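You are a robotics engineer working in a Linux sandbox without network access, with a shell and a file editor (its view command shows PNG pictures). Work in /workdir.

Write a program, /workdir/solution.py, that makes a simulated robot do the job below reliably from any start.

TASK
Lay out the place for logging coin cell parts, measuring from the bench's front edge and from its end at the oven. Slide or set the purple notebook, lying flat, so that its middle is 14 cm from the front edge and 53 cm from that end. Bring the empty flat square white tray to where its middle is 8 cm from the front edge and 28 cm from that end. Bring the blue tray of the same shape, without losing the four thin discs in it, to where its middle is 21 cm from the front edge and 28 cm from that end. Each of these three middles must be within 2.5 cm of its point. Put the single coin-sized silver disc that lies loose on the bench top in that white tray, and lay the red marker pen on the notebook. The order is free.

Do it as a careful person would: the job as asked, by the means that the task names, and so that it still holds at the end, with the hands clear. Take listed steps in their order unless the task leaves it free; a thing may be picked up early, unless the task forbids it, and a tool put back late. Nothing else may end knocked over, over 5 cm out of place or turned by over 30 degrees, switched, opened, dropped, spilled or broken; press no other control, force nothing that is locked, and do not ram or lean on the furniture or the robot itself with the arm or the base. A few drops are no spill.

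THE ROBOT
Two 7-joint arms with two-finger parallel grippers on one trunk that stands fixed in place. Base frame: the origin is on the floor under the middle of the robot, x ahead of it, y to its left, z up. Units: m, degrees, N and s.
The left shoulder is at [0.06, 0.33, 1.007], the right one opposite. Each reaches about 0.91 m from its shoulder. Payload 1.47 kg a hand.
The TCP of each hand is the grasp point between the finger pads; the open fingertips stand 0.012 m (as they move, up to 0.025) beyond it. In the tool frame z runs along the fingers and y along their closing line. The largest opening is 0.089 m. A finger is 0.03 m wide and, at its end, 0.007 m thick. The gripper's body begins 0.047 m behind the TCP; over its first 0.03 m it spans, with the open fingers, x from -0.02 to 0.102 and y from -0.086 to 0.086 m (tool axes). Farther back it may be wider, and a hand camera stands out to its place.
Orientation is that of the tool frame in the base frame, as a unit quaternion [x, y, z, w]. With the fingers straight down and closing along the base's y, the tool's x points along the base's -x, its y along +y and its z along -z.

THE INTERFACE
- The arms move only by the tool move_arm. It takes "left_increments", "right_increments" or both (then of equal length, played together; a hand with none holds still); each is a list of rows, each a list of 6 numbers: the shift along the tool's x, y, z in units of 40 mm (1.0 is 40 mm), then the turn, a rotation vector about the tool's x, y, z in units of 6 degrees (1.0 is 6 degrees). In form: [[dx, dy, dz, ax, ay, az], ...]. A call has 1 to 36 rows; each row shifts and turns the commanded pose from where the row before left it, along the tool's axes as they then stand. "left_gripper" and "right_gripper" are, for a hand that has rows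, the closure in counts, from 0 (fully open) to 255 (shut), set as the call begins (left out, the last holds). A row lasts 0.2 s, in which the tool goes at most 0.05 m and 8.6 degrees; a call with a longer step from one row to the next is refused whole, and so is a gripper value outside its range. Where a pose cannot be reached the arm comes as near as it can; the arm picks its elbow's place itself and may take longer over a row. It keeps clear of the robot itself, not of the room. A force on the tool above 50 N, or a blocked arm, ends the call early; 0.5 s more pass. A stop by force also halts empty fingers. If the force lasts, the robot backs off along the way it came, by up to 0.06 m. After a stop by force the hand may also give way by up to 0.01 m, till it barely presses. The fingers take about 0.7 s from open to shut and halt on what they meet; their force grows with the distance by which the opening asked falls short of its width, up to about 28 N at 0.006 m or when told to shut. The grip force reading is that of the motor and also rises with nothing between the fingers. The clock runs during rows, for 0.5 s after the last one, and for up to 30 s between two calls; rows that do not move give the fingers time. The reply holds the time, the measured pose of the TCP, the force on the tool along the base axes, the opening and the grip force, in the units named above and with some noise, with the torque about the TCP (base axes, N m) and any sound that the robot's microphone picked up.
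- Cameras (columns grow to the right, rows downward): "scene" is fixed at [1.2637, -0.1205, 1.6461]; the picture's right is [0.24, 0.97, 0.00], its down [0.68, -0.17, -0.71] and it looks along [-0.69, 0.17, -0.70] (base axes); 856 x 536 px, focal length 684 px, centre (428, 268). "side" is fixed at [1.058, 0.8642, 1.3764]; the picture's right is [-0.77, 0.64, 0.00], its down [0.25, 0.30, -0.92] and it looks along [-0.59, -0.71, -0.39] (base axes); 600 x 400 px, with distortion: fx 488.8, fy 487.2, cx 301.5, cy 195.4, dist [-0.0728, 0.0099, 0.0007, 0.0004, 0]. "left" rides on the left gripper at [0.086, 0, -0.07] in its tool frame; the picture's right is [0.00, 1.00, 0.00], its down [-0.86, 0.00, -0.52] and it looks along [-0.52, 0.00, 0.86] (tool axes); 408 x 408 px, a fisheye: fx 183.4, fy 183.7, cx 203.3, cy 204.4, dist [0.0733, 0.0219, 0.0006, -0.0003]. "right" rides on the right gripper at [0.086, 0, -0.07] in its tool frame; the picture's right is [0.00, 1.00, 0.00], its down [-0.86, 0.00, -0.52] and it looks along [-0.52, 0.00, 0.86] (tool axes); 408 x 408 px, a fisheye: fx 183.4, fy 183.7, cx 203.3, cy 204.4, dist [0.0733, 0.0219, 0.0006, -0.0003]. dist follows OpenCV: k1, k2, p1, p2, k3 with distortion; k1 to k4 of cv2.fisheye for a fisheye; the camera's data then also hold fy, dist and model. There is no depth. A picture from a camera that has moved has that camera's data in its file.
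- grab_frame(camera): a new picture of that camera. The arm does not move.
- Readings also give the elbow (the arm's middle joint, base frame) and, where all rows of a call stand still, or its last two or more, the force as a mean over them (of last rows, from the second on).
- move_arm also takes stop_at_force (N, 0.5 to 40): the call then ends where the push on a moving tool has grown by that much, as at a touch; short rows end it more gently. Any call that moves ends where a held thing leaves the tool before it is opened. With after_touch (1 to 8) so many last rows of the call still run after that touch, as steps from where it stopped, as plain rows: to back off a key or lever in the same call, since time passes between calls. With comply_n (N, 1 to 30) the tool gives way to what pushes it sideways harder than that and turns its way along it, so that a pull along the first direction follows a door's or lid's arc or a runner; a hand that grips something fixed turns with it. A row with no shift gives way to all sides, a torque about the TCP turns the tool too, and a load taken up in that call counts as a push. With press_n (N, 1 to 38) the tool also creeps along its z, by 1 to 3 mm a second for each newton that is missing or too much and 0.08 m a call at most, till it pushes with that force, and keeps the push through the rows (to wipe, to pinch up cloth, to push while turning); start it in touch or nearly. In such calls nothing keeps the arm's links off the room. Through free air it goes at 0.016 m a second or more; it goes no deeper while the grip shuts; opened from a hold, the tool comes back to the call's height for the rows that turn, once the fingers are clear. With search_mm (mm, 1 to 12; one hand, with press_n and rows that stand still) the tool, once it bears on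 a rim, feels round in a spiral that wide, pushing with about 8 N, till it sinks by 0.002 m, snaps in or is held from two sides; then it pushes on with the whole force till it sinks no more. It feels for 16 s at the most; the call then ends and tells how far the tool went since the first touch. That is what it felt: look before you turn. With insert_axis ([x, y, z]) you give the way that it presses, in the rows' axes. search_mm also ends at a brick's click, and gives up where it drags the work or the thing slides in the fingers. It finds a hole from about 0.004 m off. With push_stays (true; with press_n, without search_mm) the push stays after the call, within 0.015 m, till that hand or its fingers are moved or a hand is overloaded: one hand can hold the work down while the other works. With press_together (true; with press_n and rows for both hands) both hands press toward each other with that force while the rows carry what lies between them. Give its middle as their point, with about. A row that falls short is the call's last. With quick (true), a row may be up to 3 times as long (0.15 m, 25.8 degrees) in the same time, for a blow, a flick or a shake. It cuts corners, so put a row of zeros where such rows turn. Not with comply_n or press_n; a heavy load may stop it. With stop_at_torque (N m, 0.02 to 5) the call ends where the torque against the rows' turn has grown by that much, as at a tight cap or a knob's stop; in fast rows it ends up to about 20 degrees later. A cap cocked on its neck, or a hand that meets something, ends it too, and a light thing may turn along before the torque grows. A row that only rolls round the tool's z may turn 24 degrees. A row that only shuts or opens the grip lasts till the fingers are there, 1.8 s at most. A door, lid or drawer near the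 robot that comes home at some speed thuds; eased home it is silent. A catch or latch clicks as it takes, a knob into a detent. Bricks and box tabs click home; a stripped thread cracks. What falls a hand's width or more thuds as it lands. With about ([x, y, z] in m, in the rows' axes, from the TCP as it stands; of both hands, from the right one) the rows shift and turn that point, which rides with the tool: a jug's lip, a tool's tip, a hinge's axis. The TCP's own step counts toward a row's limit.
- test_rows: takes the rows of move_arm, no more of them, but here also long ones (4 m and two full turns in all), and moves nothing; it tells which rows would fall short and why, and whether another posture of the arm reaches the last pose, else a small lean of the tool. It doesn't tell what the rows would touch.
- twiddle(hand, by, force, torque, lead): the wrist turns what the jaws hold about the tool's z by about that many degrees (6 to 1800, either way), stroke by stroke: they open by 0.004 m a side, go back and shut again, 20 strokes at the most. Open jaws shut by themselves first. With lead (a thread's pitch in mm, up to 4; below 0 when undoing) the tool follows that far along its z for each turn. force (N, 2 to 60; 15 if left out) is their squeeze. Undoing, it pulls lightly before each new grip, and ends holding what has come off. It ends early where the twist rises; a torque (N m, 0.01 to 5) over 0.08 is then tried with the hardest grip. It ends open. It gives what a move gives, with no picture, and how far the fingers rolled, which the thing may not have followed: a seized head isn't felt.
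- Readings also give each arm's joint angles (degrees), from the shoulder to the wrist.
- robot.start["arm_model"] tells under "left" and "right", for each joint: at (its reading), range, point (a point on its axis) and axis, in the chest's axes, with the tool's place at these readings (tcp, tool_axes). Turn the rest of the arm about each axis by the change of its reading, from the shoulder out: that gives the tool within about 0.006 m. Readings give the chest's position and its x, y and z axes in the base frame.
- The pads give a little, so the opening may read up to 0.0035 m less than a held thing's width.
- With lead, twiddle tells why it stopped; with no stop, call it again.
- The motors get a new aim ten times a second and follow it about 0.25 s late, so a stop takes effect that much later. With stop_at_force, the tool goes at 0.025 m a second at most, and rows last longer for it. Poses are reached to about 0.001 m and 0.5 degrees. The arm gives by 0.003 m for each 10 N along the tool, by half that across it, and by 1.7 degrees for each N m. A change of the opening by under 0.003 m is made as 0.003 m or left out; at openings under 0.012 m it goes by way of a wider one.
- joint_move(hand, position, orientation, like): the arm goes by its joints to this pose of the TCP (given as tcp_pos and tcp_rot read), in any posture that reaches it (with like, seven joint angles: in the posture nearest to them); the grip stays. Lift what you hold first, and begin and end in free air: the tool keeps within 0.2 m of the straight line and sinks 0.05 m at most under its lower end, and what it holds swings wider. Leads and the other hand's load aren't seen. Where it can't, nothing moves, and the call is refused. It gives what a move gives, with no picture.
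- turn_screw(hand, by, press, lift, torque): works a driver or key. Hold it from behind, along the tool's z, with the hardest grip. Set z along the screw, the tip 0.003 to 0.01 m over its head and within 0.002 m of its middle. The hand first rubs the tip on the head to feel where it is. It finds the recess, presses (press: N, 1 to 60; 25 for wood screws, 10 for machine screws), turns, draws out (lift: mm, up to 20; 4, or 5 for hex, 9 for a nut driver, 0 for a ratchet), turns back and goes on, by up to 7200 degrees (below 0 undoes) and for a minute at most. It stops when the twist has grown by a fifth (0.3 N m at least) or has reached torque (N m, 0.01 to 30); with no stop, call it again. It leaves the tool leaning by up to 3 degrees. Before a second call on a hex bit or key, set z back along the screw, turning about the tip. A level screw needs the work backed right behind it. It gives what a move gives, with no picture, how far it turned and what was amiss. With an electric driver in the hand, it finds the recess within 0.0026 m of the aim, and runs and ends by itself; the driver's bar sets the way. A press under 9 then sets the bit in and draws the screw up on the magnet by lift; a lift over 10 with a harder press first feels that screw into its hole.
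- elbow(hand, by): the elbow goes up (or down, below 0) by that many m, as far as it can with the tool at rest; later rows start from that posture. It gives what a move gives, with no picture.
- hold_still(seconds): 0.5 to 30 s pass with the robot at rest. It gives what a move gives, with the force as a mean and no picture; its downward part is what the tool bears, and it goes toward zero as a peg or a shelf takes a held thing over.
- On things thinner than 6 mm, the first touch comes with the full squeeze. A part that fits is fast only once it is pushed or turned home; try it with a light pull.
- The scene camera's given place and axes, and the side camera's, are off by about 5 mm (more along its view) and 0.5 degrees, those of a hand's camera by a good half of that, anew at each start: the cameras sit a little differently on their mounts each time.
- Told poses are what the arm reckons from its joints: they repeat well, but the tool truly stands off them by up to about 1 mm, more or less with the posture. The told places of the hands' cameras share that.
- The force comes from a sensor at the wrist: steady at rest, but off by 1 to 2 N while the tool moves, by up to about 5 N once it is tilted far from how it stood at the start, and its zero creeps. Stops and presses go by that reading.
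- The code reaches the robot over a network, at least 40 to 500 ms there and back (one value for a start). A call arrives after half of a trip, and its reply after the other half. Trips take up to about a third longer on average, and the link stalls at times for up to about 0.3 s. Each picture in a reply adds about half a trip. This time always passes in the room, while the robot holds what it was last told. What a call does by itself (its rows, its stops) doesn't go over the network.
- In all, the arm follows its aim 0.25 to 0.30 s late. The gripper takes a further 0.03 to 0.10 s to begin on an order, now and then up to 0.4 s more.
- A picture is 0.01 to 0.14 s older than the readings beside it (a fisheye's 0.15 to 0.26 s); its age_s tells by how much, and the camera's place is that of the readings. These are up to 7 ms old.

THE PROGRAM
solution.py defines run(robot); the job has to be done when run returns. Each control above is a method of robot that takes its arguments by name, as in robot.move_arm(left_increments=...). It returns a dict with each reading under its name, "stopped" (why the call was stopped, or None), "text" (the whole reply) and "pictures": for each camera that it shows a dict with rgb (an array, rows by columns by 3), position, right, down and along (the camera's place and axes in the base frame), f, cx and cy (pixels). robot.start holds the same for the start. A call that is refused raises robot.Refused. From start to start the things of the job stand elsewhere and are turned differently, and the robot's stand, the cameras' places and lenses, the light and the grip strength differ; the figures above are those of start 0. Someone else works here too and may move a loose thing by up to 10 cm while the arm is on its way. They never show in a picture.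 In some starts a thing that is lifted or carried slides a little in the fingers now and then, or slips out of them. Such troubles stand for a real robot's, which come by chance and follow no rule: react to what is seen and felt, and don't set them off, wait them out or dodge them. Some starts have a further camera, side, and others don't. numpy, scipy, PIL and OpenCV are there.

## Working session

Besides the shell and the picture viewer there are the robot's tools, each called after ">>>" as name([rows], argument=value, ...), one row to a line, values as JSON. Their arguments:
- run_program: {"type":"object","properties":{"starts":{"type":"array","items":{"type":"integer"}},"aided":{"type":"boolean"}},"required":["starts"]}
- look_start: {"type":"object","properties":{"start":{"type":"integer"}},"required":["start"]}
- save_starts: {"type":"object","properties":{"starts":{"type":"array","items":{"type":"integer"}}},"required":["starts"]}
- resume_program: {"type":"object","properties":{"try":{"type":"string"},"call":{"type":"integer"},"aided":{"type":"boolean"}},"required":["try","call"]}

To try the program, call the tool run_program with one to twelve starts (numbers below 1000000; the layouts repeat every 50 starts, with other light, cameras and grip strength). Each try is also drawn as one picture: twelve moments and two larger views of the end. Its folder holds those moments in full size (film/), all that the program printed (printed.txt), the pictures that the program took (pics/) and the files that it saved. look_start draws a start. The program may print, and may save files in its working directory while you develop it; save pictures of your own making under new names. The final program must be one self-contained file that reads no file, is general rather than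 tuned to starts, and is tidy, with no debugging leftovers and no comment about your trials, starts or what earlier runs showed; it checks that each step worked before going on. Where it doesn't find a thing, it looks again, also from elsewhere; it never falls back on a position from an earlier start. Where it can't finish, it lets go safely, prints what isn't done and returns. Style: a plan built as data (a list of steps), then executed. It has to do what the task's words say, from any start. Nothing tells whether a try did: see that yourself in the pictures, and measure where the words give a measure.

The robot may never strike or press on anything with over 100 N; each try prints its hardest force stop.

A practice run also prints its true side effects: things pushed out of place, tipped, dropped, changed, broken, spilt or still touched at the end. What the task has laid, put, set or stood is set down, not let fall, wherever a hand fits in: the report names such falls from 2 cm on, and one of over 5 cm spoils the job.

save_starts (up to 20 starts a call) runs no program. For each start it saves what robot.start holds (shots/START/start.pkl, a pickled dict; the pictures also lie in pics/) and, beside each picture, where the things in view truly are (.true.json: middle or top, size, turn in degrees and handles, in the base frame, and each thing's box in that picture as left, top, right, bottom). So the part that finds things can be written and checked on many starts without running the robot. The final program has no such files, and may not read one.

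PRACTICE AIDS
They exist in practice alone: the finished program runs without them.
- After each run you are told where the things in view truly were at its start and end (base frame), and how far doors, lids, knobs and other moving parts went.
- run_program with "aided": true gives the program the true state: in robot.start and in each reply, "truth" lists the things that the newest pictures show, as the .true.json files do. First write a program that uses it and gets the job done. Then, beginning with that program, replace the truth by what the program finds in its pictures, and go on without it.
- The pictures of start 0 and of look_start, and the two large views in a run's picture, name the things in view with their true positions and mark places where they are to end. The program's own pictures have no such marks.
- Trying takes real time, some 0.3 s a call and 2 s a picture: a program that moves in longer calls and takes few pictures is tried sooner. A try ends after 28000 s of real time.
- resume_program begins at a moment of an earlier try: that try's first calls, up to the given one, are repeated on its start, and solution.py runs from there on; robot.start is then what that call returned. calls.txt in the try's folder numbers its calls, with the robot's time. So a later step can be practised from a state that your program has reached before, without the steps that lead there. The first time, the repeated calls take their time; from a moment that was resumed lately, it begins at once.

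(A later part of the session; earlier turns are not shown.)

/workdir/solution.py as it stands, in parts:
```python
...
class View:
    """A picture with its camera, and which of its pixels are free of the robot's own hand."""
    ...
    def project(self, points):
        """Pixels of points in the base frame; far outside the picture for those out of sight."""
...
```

>>> run_program(starts=[4025,4027,4028,4030,4032,4034,4035,4037,4039,4043,4044,4047])

```text
start 4025: the program ran to its end; ended at 170 s after 107 calls; force stops 0; side effects: none; picture: runs/040_start4025/film.png
truly, at the start (base frame, m): notebook middle [0.561, 0.188, 0.866], turned -90.0 degrees; front strip of the bench top [0.62, 0.6, 0.86], turned -90.0 degrees; cell parts tray middle [0.525, -0.305, 0.867], turned -29.0 degrees; cell parts tray middle [0.694, -0.273, 0.867], turned -98.0 degrees; coin cell can middle [0.656, -0.084, 0.861], turned 49.0 degrees; marker pen middle [0.56, -0.065, 0.869], turned -15.0 degrees; coin cell spacer middle [0.681, -0.254, 0.864], turned -98.0 degrees; coin cell spacer middle [0.676, -0.287, 0.864], turned -98.0 degrees; coin cell spacer middle [0.711, -0.258, 0.864], turned -98.0 degrees; coin cell spacer middle [0.707, -0.291, 0.864], turned -98.0 degrees
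truly, at the end (base frame, m): notebook middle [0.618, 0.092, 0.866], turned -84.0 degrees; front strip of the bench top [0.62, 0.6, 0.86], turned -90.0 degrees; cell parts tray middle [0.562, -0.166, 0.867], turned 0.0 degrees; cell parts tray middle [0.691, -0.168, 0.867], turned -90.0 degrees; coin cell can middle [0.591, -0.137, 0.871], turned 101.0 degrees; marker pen middle [0.623, 0.087, 0.882], turned 6.0 degrees; coin cell spacer middle [0.675, -0.184, 0.864], turned -90.0 degrees; coin cell spacer middle [0.675, -0.151, 0.864], turned -90.0 degrees; coin cell spacer middle [0.706, -0.184, 0.864], turned -90.0 degrees; coin cell spacer middle [0.706, -0.152, 0.864], turned -90.0 degrees; stirring rod middle [0.78, 0.15, 0.863], turned -88.0 degrees
truly, parts that move: mixer cup slides from 0 (shut) to 3 (open) mm: -0 at the start, -0 to -0 on the way, -0 at the end; top bench unit drawer slides from 0 (shut) to 475 (open) mm: 0 at the start, 0 to 0 on the way, 0 at the end; stirrer plate heat dial turns from 270 (shut) to 0 (open) degrees: 270 at the start, 270 to 270 on the way, 270 at the end; stirrer plate stir dial turns from 0 (shut) to 180 (open) degrees: 0 at the start, 0 to 0 on the way, 0 at the end; pellet press power button slides from 0 (shut) to 2 (open) mm: -0 at the start, -0 to -0 on the way, -0 at the end; pellet press release button slides from 0 (shut) to 2 (open) mm: -0 at the start, -0 to -0 on the way, -0 at the end; pellet press start button slides from 0 (shut) to 2 (open) mm: -0 at the start, -0 to -0 on the way, -0 at the end; pellet press guard door turns from 0 (shut) to 115 (open) degrees: 0 at the start, 0 to 0 on the way, 0 at the end
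silver disc: the right hand has no proper hold (opening 0.0000 m)
Done: everything is in its place.

start 4027: the program ran to its end; ended at 250 s after 168 calls; force stops 0; side effects: none; picture: runs/040_start4027/film.png
truly, at the start (base frame, m): notebook middle [0.576, 0.426, 0.866], turned -90.0 degrees; front strip of the bench top [0.57, 0.6, 0.86], turned -90.0 degrees; cell parts tray middle [0.501, -0.27, 0.867], turned 138.0 degrees; cell parts tray middle [0.659, -0.3, 0.867], turned 62.0 degrees; coin cell can middle [0.7, -0.017, 0.861], turned -50.0 degrees; marker pen middle [0.551, -0.055, 0.869], turned 174.0 degrees; coin cell spacer middle [0.638, -0.308, 0.864], turned 62.0 degrees; coin cell spacer middle [0.653, -0.279, 0.864], turned 62.0 degrees; coin cell spacer middle [0.665, -0.323, 0.864], turned 62.0 degrees; coin cell spacer middle [0.681, -0.293, 0.864], turned 62.0 degrees; stirring rod middle [0.73, 0.15, 0.863], turned -88.0 degrees; mixer cup middle [0.82, -0.07, 0.942], slid to -0.0 (shut 0.0, open 0.003)
truly, at the end (base frame, m): notebook middle [0.572, 0.092, 0.866], turned -94.0 degrees; front strip of the bench top [0.57, 0.6, 0.86], turned -90.0 degrees; cell parts tray middle [0.512, -0.166, 0.867], turned -180.0 degrees; cell parts tray middle [0.642, -0.17, 0.867], turned 90.0 degrees; coin cell can middle [0.51, -0.165, 0.865], turned -15.0 degrees; marker pen middle [0.578, 0.089, 0.882], turned 175.0 degrees; coin cell spacer middle [0.628, -0.187, 0.864], turned 90.0 degrees; coin cell spacer middle [0.627, -0.153, 0.864], turned 90.0 degrees; coin cell spacer middle [0.659, -0.186, 0.864], turned 90.0 degrees; coin cell spacer middle [0.658, -0.153, 0.864], turned 90.0 degrees; stirring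 rod middle [0.73, 0.15, 0.863], turned -88.0 degrees
truly, parts that move: mixer cup slides from 0 (shut) to 3 (open) mm: -0 at the start, -0 to -0 on the way, -0 at the end; stirrer plate heat dial turns from 270 (shut) to 0 (open) degrees: 270 at the start, 270 to 270 on the way, 270 at the end; top bench unit drawer slides from 0 (shut) to 475 (open) mm: 0 at the start, 0 to 0 on the way, 0 at the end; stirrer plate stir dial turns from 0 (shut) to 180 (open) degrees: 0 at the start, 0 to 0 on the way, 0 at the end; pellet press power button slides from 0 (shut) to 2 (open) mm: -0 at the start, -0 to -0 on the way, -0 at the end; pellet press release button slides from 0 (shut) to 2 (open) mm: -0 at the start, -0 to -0 on the way, -0 at the end; pellet press start button slides from 0 (shut) to 2 (open) mm: -0 at the start, -0 to -0 on the way, -0 at the end; pellet press guard door turns from 0 (shut) to 115 (open) degrees: 0 at the start, 0 to 0 on the way, 0 at the end
silver disc: the right hand has no proper hold (opening 0.0000 m)
blue tray: the right hand has no proper hold (opening 0.0000 m)
Done: everything is in its place.

start 4028: the program ran to its end; ended at 193 s after 113 calls; force stops 0; side effects: none; picture: runs/040_start4028/film.png
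truly, at the start (base frame, m): notebook middle [0.593, 0.3, 0.866], turned -90.0 degrees; front strip of the bench top [0.57, 0.6, 0.86], turned -90.0 degrees; cell parts tray middle [0.478, -0.313, 0.867], turned -174.0 degrees; cell parts tray middle [0.649, -0.313, 0.867], turned -142.0 degrees; coin cell can middle [0.674, -0.08, 0.861], turned -112.0 degrees; marker pen middle [0.494, -0.059, 0.869], turned -7.0 degrees; coin cell spacer middle [0.626, -0.31, 0.864], turned -142.0 degrees; coin cell spacer middle [0.652, -0.29, 0.864], turned -142.0 degrees; coin cell spacer middle [0.646, -0.335, 0.864], turned -142.0 degrees; coin cell spacer middle [0.672, -0.314, 0.864], turned -142.0 degrees
truly, at the end (base frame, m): notebook middle [0.577, 0.087, 0.866], turned -91.0 degrees; front strip of the bench top [0.57, 0.6, 0.86], turned -90.0 degrees; cell parts tray middle [0.513, -0.166, 0.867], turned 180.0 degrees; cell parts tray middle [0.644, -0.173, 0.867], turned -91.0 degrees; coin cell can middle [0.514, -0.163, 0.865], turned -136.0 degrees; marker pen middle [0.581, 0.079, 0.882], turned -1.0 degrees; coin cell spacer middle [0.628, -0.189, 0.864], turned -91.0 degrees; coin cell spacer middle [0.628, -0.156, 0.864], turned -91.0 degrees; coin cell spacer middle [0.659, -0.189, 0.864], turned -91.0 degrees; coin cell spacer middle [0.659, -0.156, 0.864], turned -91.0 degrees; stirring rod middle [0.73, 0.15, 0.863], turned -88.0 degrees
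truly, parts that move: mixer cup slides from 0 (shut) to 3 (open) mm: -0 at the start, -0 to -0 on the way, -0 at the end; stirrer plate heat dial turns from 270 (shut) to 0 (open) degrees: 270 at the start, 270 to 270 on the way, 270 at the end; top bench unit drawer slides from 0 (shut) to 475 (open) mm: 0 at the start, 0 to 0 on the way, 0 at the end; stirrer plate stir dial turns from 0 (shut) to 180 (open) degrees: 0 at the start, 0 to 0 on the way, 0 at the end; pellet press power button slides from 0 (shut) to 2 (open) mm: -0 at the start, -0 to -0 on the way, -0 at the end; pellet press release button slides from 0 (shut) to 2 (open) mm: -0 at the start, -0 to -0 on the way, -0 at the end; pellet press start button slides from 0 (shut) to 2 (open) mm: -0 at the start, -0 to -0 on the way, -0 at the end; pellet press guard door turns from 0 (shut) to 115 (open) degrees: 0 at the start, 0 to 0 on the way, 0 at the end
Done: everything is in its place.

start 4030: the program ran to its end; ended at 228 s after 129 calls; force stops 0; side effects: none; picture: runs/040_start4030/film.png
truly, at the start (base frame, m): notebook middle [0.67, 0.199, 0.866], turned -90.0 degrees; front strip of the bench top [0.67, 0.6, 0.86], turned -90.0 degrees; cell parts tray middle [0.597, -0.36, 0.867], turned -59.0 degrees; cell parts tray middle [0.738, -0.306, 0.867], turned -120.0 degrees; coin cell can middle [0.751, -0.083, 0.861], turned -29.0 degrees; marker pen middle [0.58, -0.082, 0.869], turned 173.0 degrees; coin cell spacer middle [0.716, -0.312, 0.864], turned -120.0 degrees; coin cell spacer middle [0.733, -0.283, 0.864], turned -120.0 degrees; coin cell spacer middle [0.743, -0.327, 0.864], turned -120.0 degrees; coin cell spacer middle [0.759, -0.299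, 0.864], turned -120.0 degrees
truly, at the end (base frame, m): notebook middle [0.67, 0.091, 0.866], turned -91.0 degrees; front strip of the bench top [0.67, 0.6, 0.86], turned -90.0 degrees; cell parts tray middle [0.61, -0.167, 0.867], turned -90.0 degrees; cell parts tray middle [0.743, -0.165, 0.867], turned 180.0 degrees; coin cell can middle [0.61, -0.164, 0.865], turned -24.0 degrees; marker pen middle [0.677, 0.089, 0.882], turned 179.0 degrees; coin cell spacer middle [0.727, -0.18, 0.864], turned 180.0 degrees; coin cell spacer middle [0.727, -0.149, 0.864], turned 180.0 degrees; coin cell spacer middle [0.76, -0.18, 0.864], turned 180.0 degrees; coin cell spacer middle [0.76, -0.149, 0.864], turned 180.0 degrees
truly, parts that move: mixer cup slides from 0 (shut) to 3 (open) mm: -0 at the start, -0 to -0 on the way, -0 at the end; stirrer plate heat dial turns from 270 (shut) to 0 (open) degrees: 270 at the start, 270 to 270 on the way, 270 at the end; stirrer plate stir dial turns from 0 (shut) to 180 (open) degrees: 0 at the start, 0 to 0 on the way, 0 at the end; top bench unit drawer slides from 0 (shut) to 475 (open) mm: 0 at the start, 0 to 0 on the way, 0 at the end; pellet press power button slides from 0 (shut) to 2 (open) mm: -0 at the start, -0 to -0 on the way, -0 at the end; pellet press release button slides from 0 (shut) to 2 (open) mm: -0 at the start, -0 to -0 on the way, -0 at the end; pellet press start button slides from 0 (shut) to 2 (open) mm: -0 at the start, -0 to -0 on the way, -0 at the end; pellet press guard door turns from 0 (shut) to 115 (open) degrees: 0 at the start, 0 to 0 on the way, 0 at the end
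Done: everything is in its place.

start 4032: the program ran to its end; ended at 242 s after 133 calls; force stops 0; side effects: none; picture: runs/040_start4032/film.png
truly, at the start (base frame, m): notebook middle [0.64, 0.411, 0.866], turned -90.0 degrees; front strip of the bench top [0.62, 0.65, 0.86], turned -90.0 degrees; cell parts tray middle [0.535, -0.201, 0.867], turned 153.0 degrees; cell parts tray middle [0.696, -0.25, 0.867], turned 140.0 degrees; coin cell can middle [0.712, -0.033, 0.861], turned -175.0 degrees; marker pen middle [0.56, -0.015, 0.869], turned -15.0 degrees; coin cell spacer middle [0.674, -0.251, 0.864], turned 140.0 degrees; coin cell spacer middle [0.694, -0.228, 0.864], turned 140.0 degrees; coin cell spacer middle [0.699, -0.273, 0.864], turned 140.0 degrees; coin cell spacer middle [0.719, -0.249, 0.864], turned 140.0 degrees; stirring rod middle [0.78, 0.2, 0.863], turned -88.0 degrees; pellet press power button middle [0.88, 0.145, 0.955], slid to -0.0 (shut 0.0, open 0.002)
truly, at the end (base frame, m): notebook middle [0.628, 0.135, 0.866], turned -91.0 degrees; front strip of the bench top [0.62, 0.65, 0.86], turned -90.0 degrees; cell parts tray middle [0.564, -0.116, 0.867], turned -180.0 degrees; cell parts tray middle [0.692, -0.119, 0.867], turned -180.0 degrees; coin cell can middle [0.564, -0.115, 0.865], turned -177.0 degrees; marker pen middle [0.63, 0.132, 0.882], turned -1.0 degrees; coin cell spacer middle [0.676, -0.134, 0.864], turned -180.0 degrees; coin cell spacer middle [0.676, -0.103, 0.864], turned -180.0 degrees; coin cell spacer middle [0.709, -0.134, 0.864], turned -180.0 degrees; coin cell spacer middle [0.709, -0.103, 0.864], turned -180.0 degrees; stirring rod middle [0.78, 0.2, 0.863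], turned -88.0 degrees
truly, parts that move: pellet press power button slides from 0 (shut) to 2 (open) mm: -0 at the start, -0 to -0 on the way, -0 at the end; mixer cup slides from 0 (shut) to 3 (open) mm: -0 at the start, -0 to -0 on the way, -0 at the end; stirrer plate heat dial turns from 270 (shut) to 0 (open) degrees: 270 at the start, 270 to 270 on the way, 270 at the end; stirrer plate stir dial turns from 0 (shut) to 180 (open) degrees: 0 at the start, 0 to 0 on the way, 0 at the end; top bench unit drawer slides from 0 (shut) to 475 (open) mm: 0 at the start, 0 to 0 on the way, 0 at the end; pellet press release button slides from 0 (shut) to 2 (open) mm: -0 at the start, -0 to -0 on the way, -0 at the end; pellet press start button slides from 0 (shut) to 2 (open) mm: -0 at the start, -0 to -0 on the way, -0 at the end; pellet press guard door turns from 0 (shut) to 115 (open) degrees: 0 at the start, 0 to 0 on the way, 0 at the end
Done: everything is in its place.

start 4034: the program ran to its end; ended at 274 s after 161 calls; force stops 0; side effects: none; picture: runs/040_start4034/film.png
truly, at the start (base frame, m): notebook middle [0.609, 0.439, 0.866], turned -90.0 degrees; front strip of the bench top [0.57, 0.65, 0.86], turned -90.0 degrees; cell parts tray middle [0.481, -0.221, 0.867], turned -66.0 degrees; cell parts tray middle [0.652, -0.271, 0.867], turned -124.0 degrees; coin cell can middle [0.696, -0.007, 0.861], turned -103.0 degrees; marker pen middle [0.51, -0.015, 0.869], turned -15.0 degrees; coin cell spacer middle [0.63, -0.275, 0.864], turned -124.0 degrees; coin cell spacer middle [0.648, -0.248, 0.864], turned -124.0 degrees; coin cell spacer middle [0.655, -0.293, 0.864], turned -124.0 degrees; coin cell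 spacer middle [0.674, -0.265, 0.864], turned -124.0 degrees
truly, at the end (base frame, m): notebook middle [0.572, 0.134, 0.866], turned -94.0 degrees; front strip of the bench top [0.57, 0.65, 0.86], turned -90.0 degrees; cell parts tray middle [0.51, -0.117, 0.867], turned -90.0 degrees; cell parts tray middle [0.641, -0.118, 0.867], turned -90.0 degrees; coin cell can middle [0.509, -0.117, 0.865], turned -106.0 degrees; marker pen middle [0.575, 0.128, 0.882], turned -4.0 degrees; coin cell spacer middle [0.625, -0.134, 0.864], turned -90.0 degrees; coin cell spacer middle [0.656, -0.134, 0.864], turned -90.0 degrees; coin cell spacer middle [0.625, -0.101, 0.864], turned -90.0 degrees; coin cell spacer middle [0.656, -0.101, 0.864], turned -90.0 degrees; stirring rod middle [0.73, 0.2, 0.863], turned -88.0 degrees
truly, parts that move: mixer cup slides from 0 (shut) to 3 (open) mm: -0 at the start, -0 to -0 on the way, -0 at the end; stirrer plate heat dial turns from 270 (shut) to 0 (open) degrees: 270 at the start, 270 to 270 on the way, 270 at the end; stirrer plate stir dial turns from 0 (shut) to 180 (open) degrees: 0 at the start, 0 to 0 on the way, 0 at the end; top bench unit drawer slides from 0 (shut) to 475 (open) mm: 0 at the start, 0 to 0 on the way, 0 at the end; pellet press power button slides from 0 (shut) to 2 (open) mm: -0 at the start, -0 to -0 on the way, -0 at the end; pellet press release button slides from 0 (shut) to 2 (open) mm: -0 at the start, -0 to -0 on the way, -0 at the end; pellet press start button slides from 0 (shut) to 2 (open) mm: -0 at the start, -0 to -0 on the way, -0 at the end; pellet press guard door turns from 0 (shut) to 115 (open) degrees: 0 at the start, 0 to 0 on the way, 0 at the end
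notebook: stopped in row 6 (left hand): the held thing left the tool; the commanded pose is now the measured one
notebook: stopped in row 5 (left hand): the held thing left the tool; the commanded pose is now the measured one
Done: everything is in its place.

start 4035: the program ran to its end; ended at 280 s after 142 calls; force stops 0; side effects: none; picture: runs/040_start4035/film.png
truly, at the start (base frame, m): notebook middle [0.674, 0.272, 0.866], turned -90.0 degrees; front strip of the bench top [0.67, 0.65, 0.86], turned -90.0 degrees; cell parts tray middle [0.616, -0.217, 0.867], turned 147.0 degrees; cell parts tray middle [0.786, -0.202, 0.867], turned 92.0 degrees; coin cell can middle [0.715, -0.014, 0.861], turned 126.0 degrees; marker pen middle [0.61, -0.015, 0.869], turned -15.0 degrees; coin cell spacer middle [0.771, -0.22, 0.864], turned 92.0 degrees; coin cell spacer middle [0.77, -0.187, 0.864], turned 92.0 degrees
truly, at the end (base frame, m): notebook middle [0.671, 0.136, 0.866], turned -88.0 degrees; front strip of the bench top [0.67, 0.65, 0.86], turned -90.0 degrees; cell parts tray middle [0.611, -0.119, 0.867], turned -180.0 degrees; cell parts tray middle [0.74, -0.117, 0.867], turned 90.0 degrees; coin cell can middle [0.61, -0.118, 0.865], turned 124.0 degrees; marker pen middle [0.676, 0.131, 0.882], turned 2.0 degrees; coin cell spacer middle [0.726, -0.134, 0.864], turned 89.0 degrees; coin cell spacer middle [0.726, -0.101, 0.864], turned 89.0 degrees; coin cell spacer middle [0.757, -0.134, 0.864], turned 89.0 degrees
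truly, parts that move: mixer cup slides from 0 (shut) to 3 (open) mm: -0 at the start, -0 to -0 on the way, -0 at the end; stirrer plate heat dial turns from 270 (shut) to 0 (open) degrees: 270 at the start, 270 to 270 on the way, 270 at the end; stirrer plate stir dial turns from 0 (shut) to 180 (open) degrees: 0 at the start, 0 to 0 on the way, 0 at the end; top bench unit drawer slides from 0 (shut) to 475 (open) mm: 0 at the start, 0 to 0 on the way, 0 at the end; pellet press power button slides from 0 (shut) to 2 (open) mm: -0 at the start, -0 to -0 on the way, -0 at the end; pellet press release button slides from 0 (shut) to 2 (open) mm: -0 at the start, -0 to -0 on the way, -0 at the end; pellet press start button slides from 0 (shut) to 2 (open) mm: -0 at the start, -0 to -0 on the way, -0 at the end; pellet press guard door turns from 0 (shut) to 115 (open) degrees: 0 at the start, 0 to 0 on the way, 0 at the end
notebook: the notebook is not squarely under the fingers
Done: everything is in its place.

start 4037: the program ran to its end; ended at 208 s after 130 calls; force stops 0; side effects: none; picture: runs/040_start4037/film.png
truly, at the start (base frame, m): notebook middle [0.607, 0.288, 0.866], turned -90.0 degrees; front strip of the bench top [0.62, 0.6, 0.86], turned -90.0 degrees; cell parts tray middle [0.522, -0.324, 0.867], turned 41.0 degrees; cell parts tray middle [0.713, -0.303, 0.867], turned 87.0 degrees; coin cell can middle [0.726, -0.069, 0.861], turned -39.0 degrees; marker pen middle [0.56, -0.065, 0.869], turned -15.0 degrees; coin cell spacer middle [0.699, -0.286, 0.864], turned 87.0 degrees; coin cell spacer middle [0.697, -0.319, 0.864], turned 87.0 degrees; coin cell spacer middle [0.73, -0.288, 0.864], turned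 87.0 degrees; coin cell spacer middle [0.728, -0.321, 0.864], turned 87.0 degrees
truly, at the end (base frame, m): notebook middle [0.626, 0.089, 0.866], turned -85.0 degrees; front strip of the bench top [0.62, 0.6, 0.86], turned -90.0 degrees; cell parts tray middle [0.564, -0.171, 0.867], turned 0.0 degrees; cell parts tray middle [0.692, -0.172, 0.867], turned 90.0 degrees; coin cell can middle [0.559, -0.172, 0.865], turned -44.0 degrees; marker pen middle [0.631, 0.084, 0.882], turned 5.0 degrees; coin cell spacer middle [0.676, -0.189, 0.864], turned 89.0 degrees; coin cell spacer middle [0.677, -0.155, 0.864], turned 90.0 degrees; coin cell spacer middle [0.707, -0.189, 0.864], turned 89.0 degrees; coin cell spacer middle [0.708, -0.156, 0.864], turned 90.0 degrees; stirring rod middle [0.78, 0.15, 0.863], turned -88.0 degrees
truly, parts that move: mixer cup slides from 0 (shut) to 3 (open) mm: -0 at the start, -0 to -0 on the way, -0 at the end; top bench unit drawer slides from 0 (shut) to 475 (open) mm: 0 at the start, 0 to 0 on the way, 0 at the end; stirrer plate heat dial turns from 270 (shut) to 0 (open) degrees: 270 at the start, 270 to 270 on the way, 270 at the end; stirrer plate stir dial turns from 0 (shut) to 180 (open) degrees: 0 at the start, 0 to 0 on the way, 0 at the end; pellet press power button slides from 0 (shut) to 2 (open) mm: -0 at the start, -0 to -0 on the way, -0 at the end; pellet press release button slides from 0 (shut) to 2 (open) mm: -0 at the start, -0 to -0 on the way, -0 at the end; pellet press start button slides from 0 (shut) to 2 (open) mm: -0 at the start, -0 to -0 on the way, -0 at the end; pellet press guard door turns from 0 (shut) to 115 (open) degrees: 0 at the start, 0 to 0 on the way, 0 at the end
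Done: everything is in its place.

start 4039: the program ran to its end; ended at 177 s after 116 calls; force stops 0; side effects: none; picture: runs/040_start4039/film.png
truly, at the start (base frame, m): notebook middle [0.563, 0.426, 0.866], turned -90.0 degrees; front strip of the bench top [0.57, 0.65, 0.86], turned -90.0 degrees; cell parts tray middle [0.476, -0.234, 0.867], turned -133.0 degrees; cell parts tray middle [0.621, -0.272, 0.867], turned 99.0 degrees; coin cell can middle [0.655, -0.048, 0.861], turned 10.0 degrees; marker pen middle [0.548, -0.032, 0.869], turned 2.0 degrees; coin cell spacer middle [0.604, -0.259, 0.864], turned 99.0 degrees; coin cell spacer middle [0.609, -0.291, 0.864], turned 99.0 degrees; coin cell spacer middle [0.634, -0.254, 0.864], turned 99.0 degrees; coin cell spacer middle [0.639, -0.286, 0.864], turned 99.0 degrees
truly, at the end (base frame, m): notebook middle [0.573, 0.14, 0.866], turned -90.0 degrees; front strip of the bench top [0.57, 0.65, 0.86], turned -90.0 degrees; cell parts tray middle [0.512, -0.119, 0.867], turned -90.0 degrees; cell parts tray middle [0.641, -0.118, 0.867], turned 90.0 degrees; coin cell can middle [0.51, -0.12, 0.865], turned 9.0 degrees; marker pen middle [0.577, 0.135, 0.882], turned 0.0 degrees; coin cell spacer middle [0.626, -0.135, 0.864], turned 90.0 degrees; coin cell spacer middle [0.657, -0.135, 0.864], turned 90.0 degrees; coin cell spacer middle [0.626, -0.102, 0.864], turned 90.0 degrees; coin cell spacer middle [0.657, -0.102, 0.864], turned 90.0 degrees; stirring rod middle [0.73, 0.2, 0.863], turned -88.0 degrees
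truly, parts that move: mixer cup slides from 0 (shut) to 3 (open) mm: -0 at the start, -0 to -0 on the way, -0 at the end; stirrer plate heat dial turns from 270 (shut) to 0 (open) degrees: 270 at the start, 270 to 270 on the way, 270 at the end; stirrer plate stir dial turns from 0 (shut) to 180 (open) degrees: 0 at the start, 0 to 0 on the way, 0 at the end; top bench unit drawer slides from 0 (shut) to 475 (open) mm: 0 at the start, 0 to 0 on the way, 0 at the end; pellet press power button slides from 0 (shut) to 2 (open) mm: -0 at the start, -0 to -0 on the way, -0 at the end; pellet press release button slides from 0 (shut) to 2 (open) mm: -0 at the start, -0 to -0 on the way, -0 at the end; pellet press start button slides from 0 (shut) to 2 (open) mm: -0 at the start, -0 to -0 on the way, -0 at the end; pellet press guard door turns from 0 (shut) to 115 (open) degrees: 0 at the start, 0 to 0 on the way, 0 at the end
Done: everything is in its place.

start 4043: the program ran to its end; ended at 187 s after 125 calls; force stops 0; side effects: none; picture: runs/040_start4043/film.png
truly, at the start (base frame, m): notebook middle [0.556, 0.206, 0.866], turned -90.0 degrees; front strip of the bench top [0.57, 0.65, 0.86], turned -90.0 degrees; cell parts tray middle [0.503, -0.218, 0.867], turned 46.0 degrees; cell parts tray middle [0.63, -0.24, 0.867], turned -90.0 degrees; coin cell can middle [0.611, -0.039, 0.861], turned -95.0 degrees; marker pen middle [0.551, -0.011, 0.869], turned -2.0 degrees; coin cell spacer middle [0.614, -0.223, 0.864], turned -90.0 degrees; coin cell spacer middle [0.614, -0.256, 0.864], turned -90.0 degrees; coin cell spacer middle [0.645, -0.223, 0.864], turned -90.0 degrees; coin cell spacer middle [0.645, -0.256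, 0.864], turned -90.0 degrees
truly, at the end (base frame, m): notebook middle [0.567, 0.138, 0.866], turned -92.0 degrees; front strip of the bench top [0.57, 0.65, 0.86], turned -90.0 degrees; cell parts tray middle [0.511, -0.121, 0.867], turned 91.0 degrees; cell parts tray middle [0.639, -0.117, 0.867], turned -90.0 degrees; coin cell can middle [0.509, -0.121, 0.865], turned -95.0 degrees; marker pen middle [0.571, 0.134, 0.882], turned -1.0 degrees; coin cell spacer middle [0.623, -0.133, 0.864], turned -90.0 degrees; coin cell spacer middle [0.654, -0.132, 0.864], turned -90.0 degrees; coin cell spacer middle [0.623, -0.1, 0.864], turned -90.0 degrees; coin cell spacer middle [0.654, -0.099, 0.864], turned -90.0 degrees; stirring rod middle [0.73, 0.2, 0.863], turned -88.0 degrees
truly, parts that move: mixer cup slides from 0 (shut) to 3 (open) mm: -0 at the start, -0 to -0 on the way, -0 at the end; stirrer plate heat dial turns from 270 (shut) to 0 (open) degrees: 270 at the start, 270 to 270 on the way, 270 at the end; stirrer plate stir dial turns from 0 (shut) to 180 (open) degrees: 0 at the start, 0 to 0 on the way, 0 at the end; top bench unit drawer slides from 0 (shut) to 475 (open) mm: 0 at the start, 0 to 0 on the way, 0 at the end; pellet press power button slides from 0 (shut) to 2 (open) mm: -0 at the start, -0 to -0 on the way, -0 at the end; pellet press release button slides from 0 (shut) to 2 (open) mm: -0 at the start, -0 to -0 on the way, -0 at the end; pellet press start button slides from 0 (shut) to 2 (open) mm: -0 at the start, -0 to -0 on the way, -0 at the end; pellet press guard door turns from 0 (shut) to 115 (open) degrees: 0 at the start, 0 to 0 on the way, 0 at the end
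notebook: the fingers did not meet the notebook
Done: everything is in its place.

start 4044: the program ran to its end; ended at 219 s after 130 calls; force stops 0; side effects: none; picture: runs/040_start4044/film.png
truly, at the start (base frame, m): notebook middle [0.539, 0.287, 0.866], turned -90.0 degrees; front strip of the bench top [0.57, 0.7, 0.86], turned -90.0 degrees; cell parts tray middle [0.47, -0.17, 0.867], turned 29.0 degrees; cell parts tray middle [0.655, -0.206, 0.867], turned -22.0 degrees; coin cell can middle [0.699, 0.009, 0.861], turned -93.0 degrees; marker pen middle [0.51, 0.035, 0.869], turned -15.0 degrees; coin cell spacer middle [0.633, -0.214, 0.864], turned -22.0 degrees; coin cell spacer middle [0.645, -0.186, 0.864], turned -22.0 degrees; coin cell spacer middle [0.664, -0.227, 0.864], turned -22.0 degrees; coin cell spacer middle [0.675, -0.198, 0.864], turned -22.0 degrees
truly, at the end (base frame, m): notebook middle [0.564, 0.191, 0.866], turned -86.0 degrees; front strip of the bench top [0.57, 0.7, 0.86], turned -90.0 degrees; cell parts tray middle [0.516, -0.068, 0.867], turned 0.0 degrees; cell parts tray middle [0.641, -0.07, 0.867], turned 0.0 degrees; coin cell can middle [0.516, -0.071, 0.865], turned -95.0 degrees; marker pen middle [0.568, 0.185, 0.882], turned 3.0 degrees; stirring rod middle [0.73, 0.25, 0.863], turned -88.0 degrees; coin cell spacer middle [0.624, -0.086, 0.864], turned 0.0 degrees; coin cell spacer middle [0.657, -0.086, 0.864], turned 0.0 degrees; coin cell spacer middle [0.624, -0.055, 0.864], turned 0.0 degrees; coin cell spacer middle [0.657, -0.055, 0.864], turned 0.0 degrees; pellet press power button middle [0.83, 0.195, 0.955], slid to -0.0 (shut 0.0, open 0.002)
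truly, parts that move: pellet press power button slides from 0 (shut) to 2 (open) mm: -0 at the start, -0 to -0 on the way, -0 at the end; stirrer plate stir dial turns from 0 (shut) to 180 (open) degrees: 0 at the start, 0 to 0 on the way, 0 at the end; stirrer plate heat dial turns from 270 (shut) to 0 (open) degrees: 270 at the start, 270 to 270 on the way, 270 at the end; mixer cup slides from 0 (shut) to 3 (open) mm: -0 at the start, -0 to -0 on the way, -0 at the end; top bench unit drawer slides from 0 (shut) to 475 (open) mm: 0 at the start, 0 to 0 on the way, 0 at the end; pellet press release button slides from 0 (shut) to 2 (open) mm: -0 at the start, -0 to -0 on the way, -0 at the end; pellet press start button slides from 0 (shut) to 2 (open) mm: -0 at the start, -0 to -0 on the way, -0 at the end; pellet press guard door turns from 0 (shut) to 115 (open) degrees: 0 at the start, 0 to 0 on the way, 0 at the end
Done: everything is in its place.

start 4047: the program ran to its end; ended at 255 s after 132 calls; force stops 0; side effects: none; picture: runs/040_start4047/film.png
truly, at the start (base frame, m): notebook middle [0.734, 0.436, 0.866], turned -90.0 degrees; front strip of the bench top [0.67, 0.65, 0.86], turned -90.0 degrees; cell parts tray middle [0.566, -0.229, 0.867], turned -171.0 degrees; cell parts tray middle [0.696, -0.254, 0.867], turned 7.0 degrees; coin cell can middle [0.707, -0.024, 0.861], turned 64.0 degrees; marker pen middle [0.611, -0.021, 0.869], turned -160.0 degrees; coin cell spacer middle [0.677, -0.241, 0.864], turned 7.0 degrees; coin cell spacer middle [0.681, -0.272, 0.864], turned 7.0 degrees; coin cell spacer middle [0.71, -0.237, 0.864], turned 7.0 degrees; coin cell spacer middle [0.714, -0.268, 0.864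], turned 7.0 degrees
truly, at the end (base frame, m): notebook middle [0.672, 0.142, 0.866], turned -85.0 degrees; front strip of the bench top [0.67, 0.65, 0.86], turned -90.0 degrees; cell parts tray middle [0.61, -0.118, 0.867], turned 180.0 degrees; cell parts tray middle [0.74, -0.117, 0.867], turned 0.0 degrees; coin cell can middle [0.61, -0.115, 0.865], turned 73.0 degrees; marker pen middle [0.676, 0.139, 0.882], turned -175.0 degrees; coin cell spacer middle [0.724, -0.133, 0.864], turned -1.0 degrees; coin cell spacer middle [0.724, -0.102, 0.864], turned 0.0 degrees; coin cell spacer middle [0.757, -0.133, 0.864], turned 0.0 degrees
truly, parts that move: mixer cup slides from 0 (shut) to 3 (open) mm: -0 at the start, -0 to -0 on the way, -0 at the end; stirrer plate heat dial turns from 270 (shut) to 0 (open) degrees: 270 at the start, 270 to 270 on the way, 270 at the end; stirrer plate stir dial turns from 0 (shut) to 180 (open) degrees: 0 at the start, 0 to 0 on the way, 0 at the end; top bench unit drawer slides from 0 (shut) to 475 (open) mm: 0 at the start, 0 to 0 on the way, 0 at the end; pellet press power button slides from 0 (shut) to 2 (open) mm: -0 at the start, -0 to -0 on the way, -0 at the end; pellet press release button slides from 0 (shut) to 2 (open) mm: -0 at the start, -0 to -0 on the way, -0 at the end; pellet press start button slides from 0 (shut) to 2 (open) mm: -0 at the start, -0 to -0 on the way, -0 at the end; pellet press guard door turns from 0 (shut) to 115 (open) degrees: 0 at the start, 0 to 0 on the way, 0 at the end
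Done: everything is in its place.
```

```bash
cd /workdir && cmp solution.py /tmp/final_v4.py && ls runs/040_start4025/pics | grep png | tail -12 | tr '\n' ' ' && python3 - <<'E'
import glob,cv2,numpy as np,json,sys
sys.path.insert(0,'/workdir'); import solution as S
ims=[]
for p in sorted(glob.glob('runs/040_start4025/pics/*_right.png'))[-8:]:
    j=json.load(open(p[:-3]+'json')); im=cv2.imread(p); j['rgb']=im[...,::-1]
    v=S.View(j,True); u=v.project(np.array([0.575,-0.152,0.87]))
    c=cv2.getRectSubPix(im,(100,100),(float(np.clip(u[0],0,407)),float(np.clip(u[1],0,407))))
    c=cv2.resize(c,None,fx=3,fy=3,interpolation=cv2.INTER_CUBIC); cv2.putText(c,p.split('/')[-1][:3],(5,20),0,0.7,(0,255,255),2); ims.append(c)
cv2.imwrite('/tmp/e4025.png',np.vstack([np.hstack(ims[:4]),np.hstack(ims[4:])]))
E
```

```text
072_left.png 076_right.png 081_right.png 090_right.png 093_right.png 098_right.png 106_right.png 108_right.png 113_right.png 122_right.png 126_left.png 130_right.png 
```

View /tmp/e4025.png

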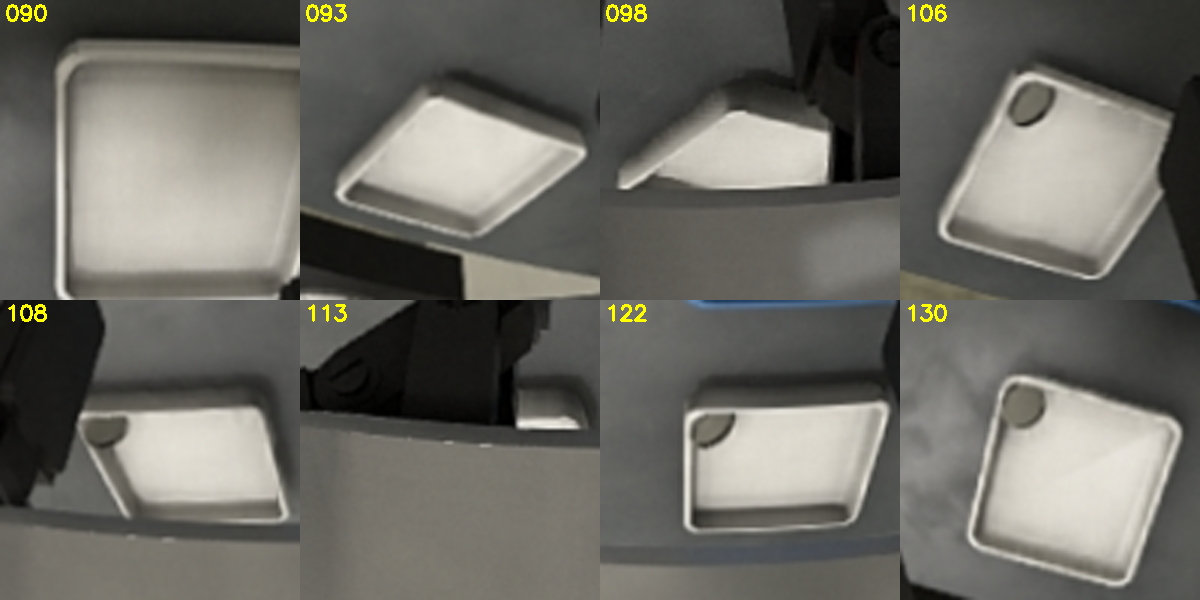

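```bash
cd /workdir && python3 - <<'E'
import glob,cv2,numpy as np,json,sys
sys.path.insert(0,'/workdir'); import solution as S
ims=[]
for r,xy in [('039_start4002',(.74,-.12)),('039_start4007',(.74,-.07)),('040_start4035',(.74,-.12)),('040_start4047',(.74,-.12)),('029_start3001',(.74,-.12)),('029_start3007',(.74,-.07)),('029_start3022',(.74,-.07)),('029_start3026',(.74,-.12)),('029_start3049',(.74,-.12))]:
    p=sorted(glob.glob(f'runs/{r}/pics/*_right.png'))[-1]
    j=json.load(open(p[:-3]+'json')); im=cv2.imread(p); j['rgb']=im[...,::-1]
    u=S.View(j,True).project(np.array([*xy,0.865]))
    c=cv2.resize(cv2.getRectSubPix(im,(110,110),tuple(map(float,u))),None,fx=2,fy=2,interpolation=cv2.INTER_CUBIC)
    cv2.putText(c,r[-4:],(5,20),0,0.7,(0,255,255),2); ims.append(c)
ims.append(np.zeros_like(ims[0]))
cv2.imwrite('/tmp/blue.png',np.vstack([np.hstack(ims[:5]),np.hstack(ims[5:])]))
E
rm -rf __pycache__; cmp solution.py runs/040_start4047/solution.py && echo "solution.py is the tested file"; grep -c "no proper hold" runs/039_*/printed.txt runs/040_*/printed.txt | grep -v ':0'
```

```text
solution.py is the tested file
runs/039_start4013/printed.txt:1
runs/040_start4025/printed.txt:1
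runs/040_start4027/printed.txt:2
```

View /tmp/blue.png

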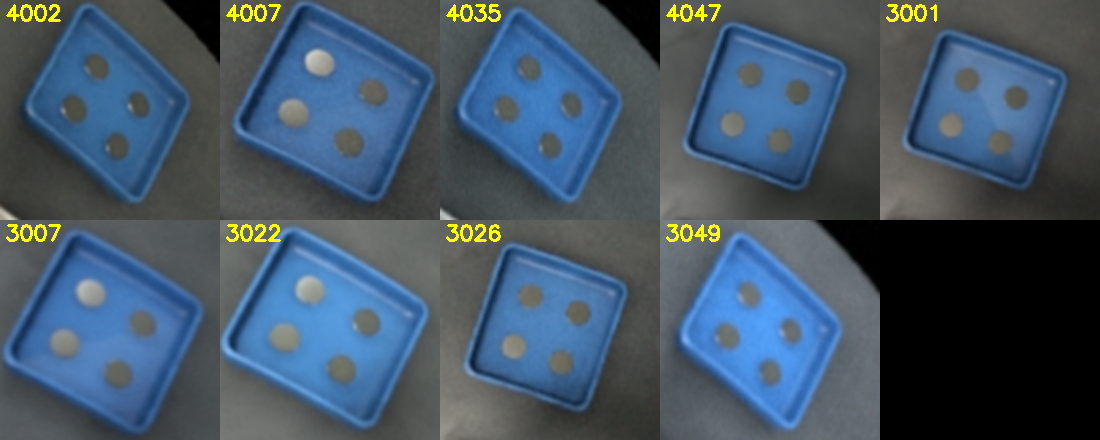

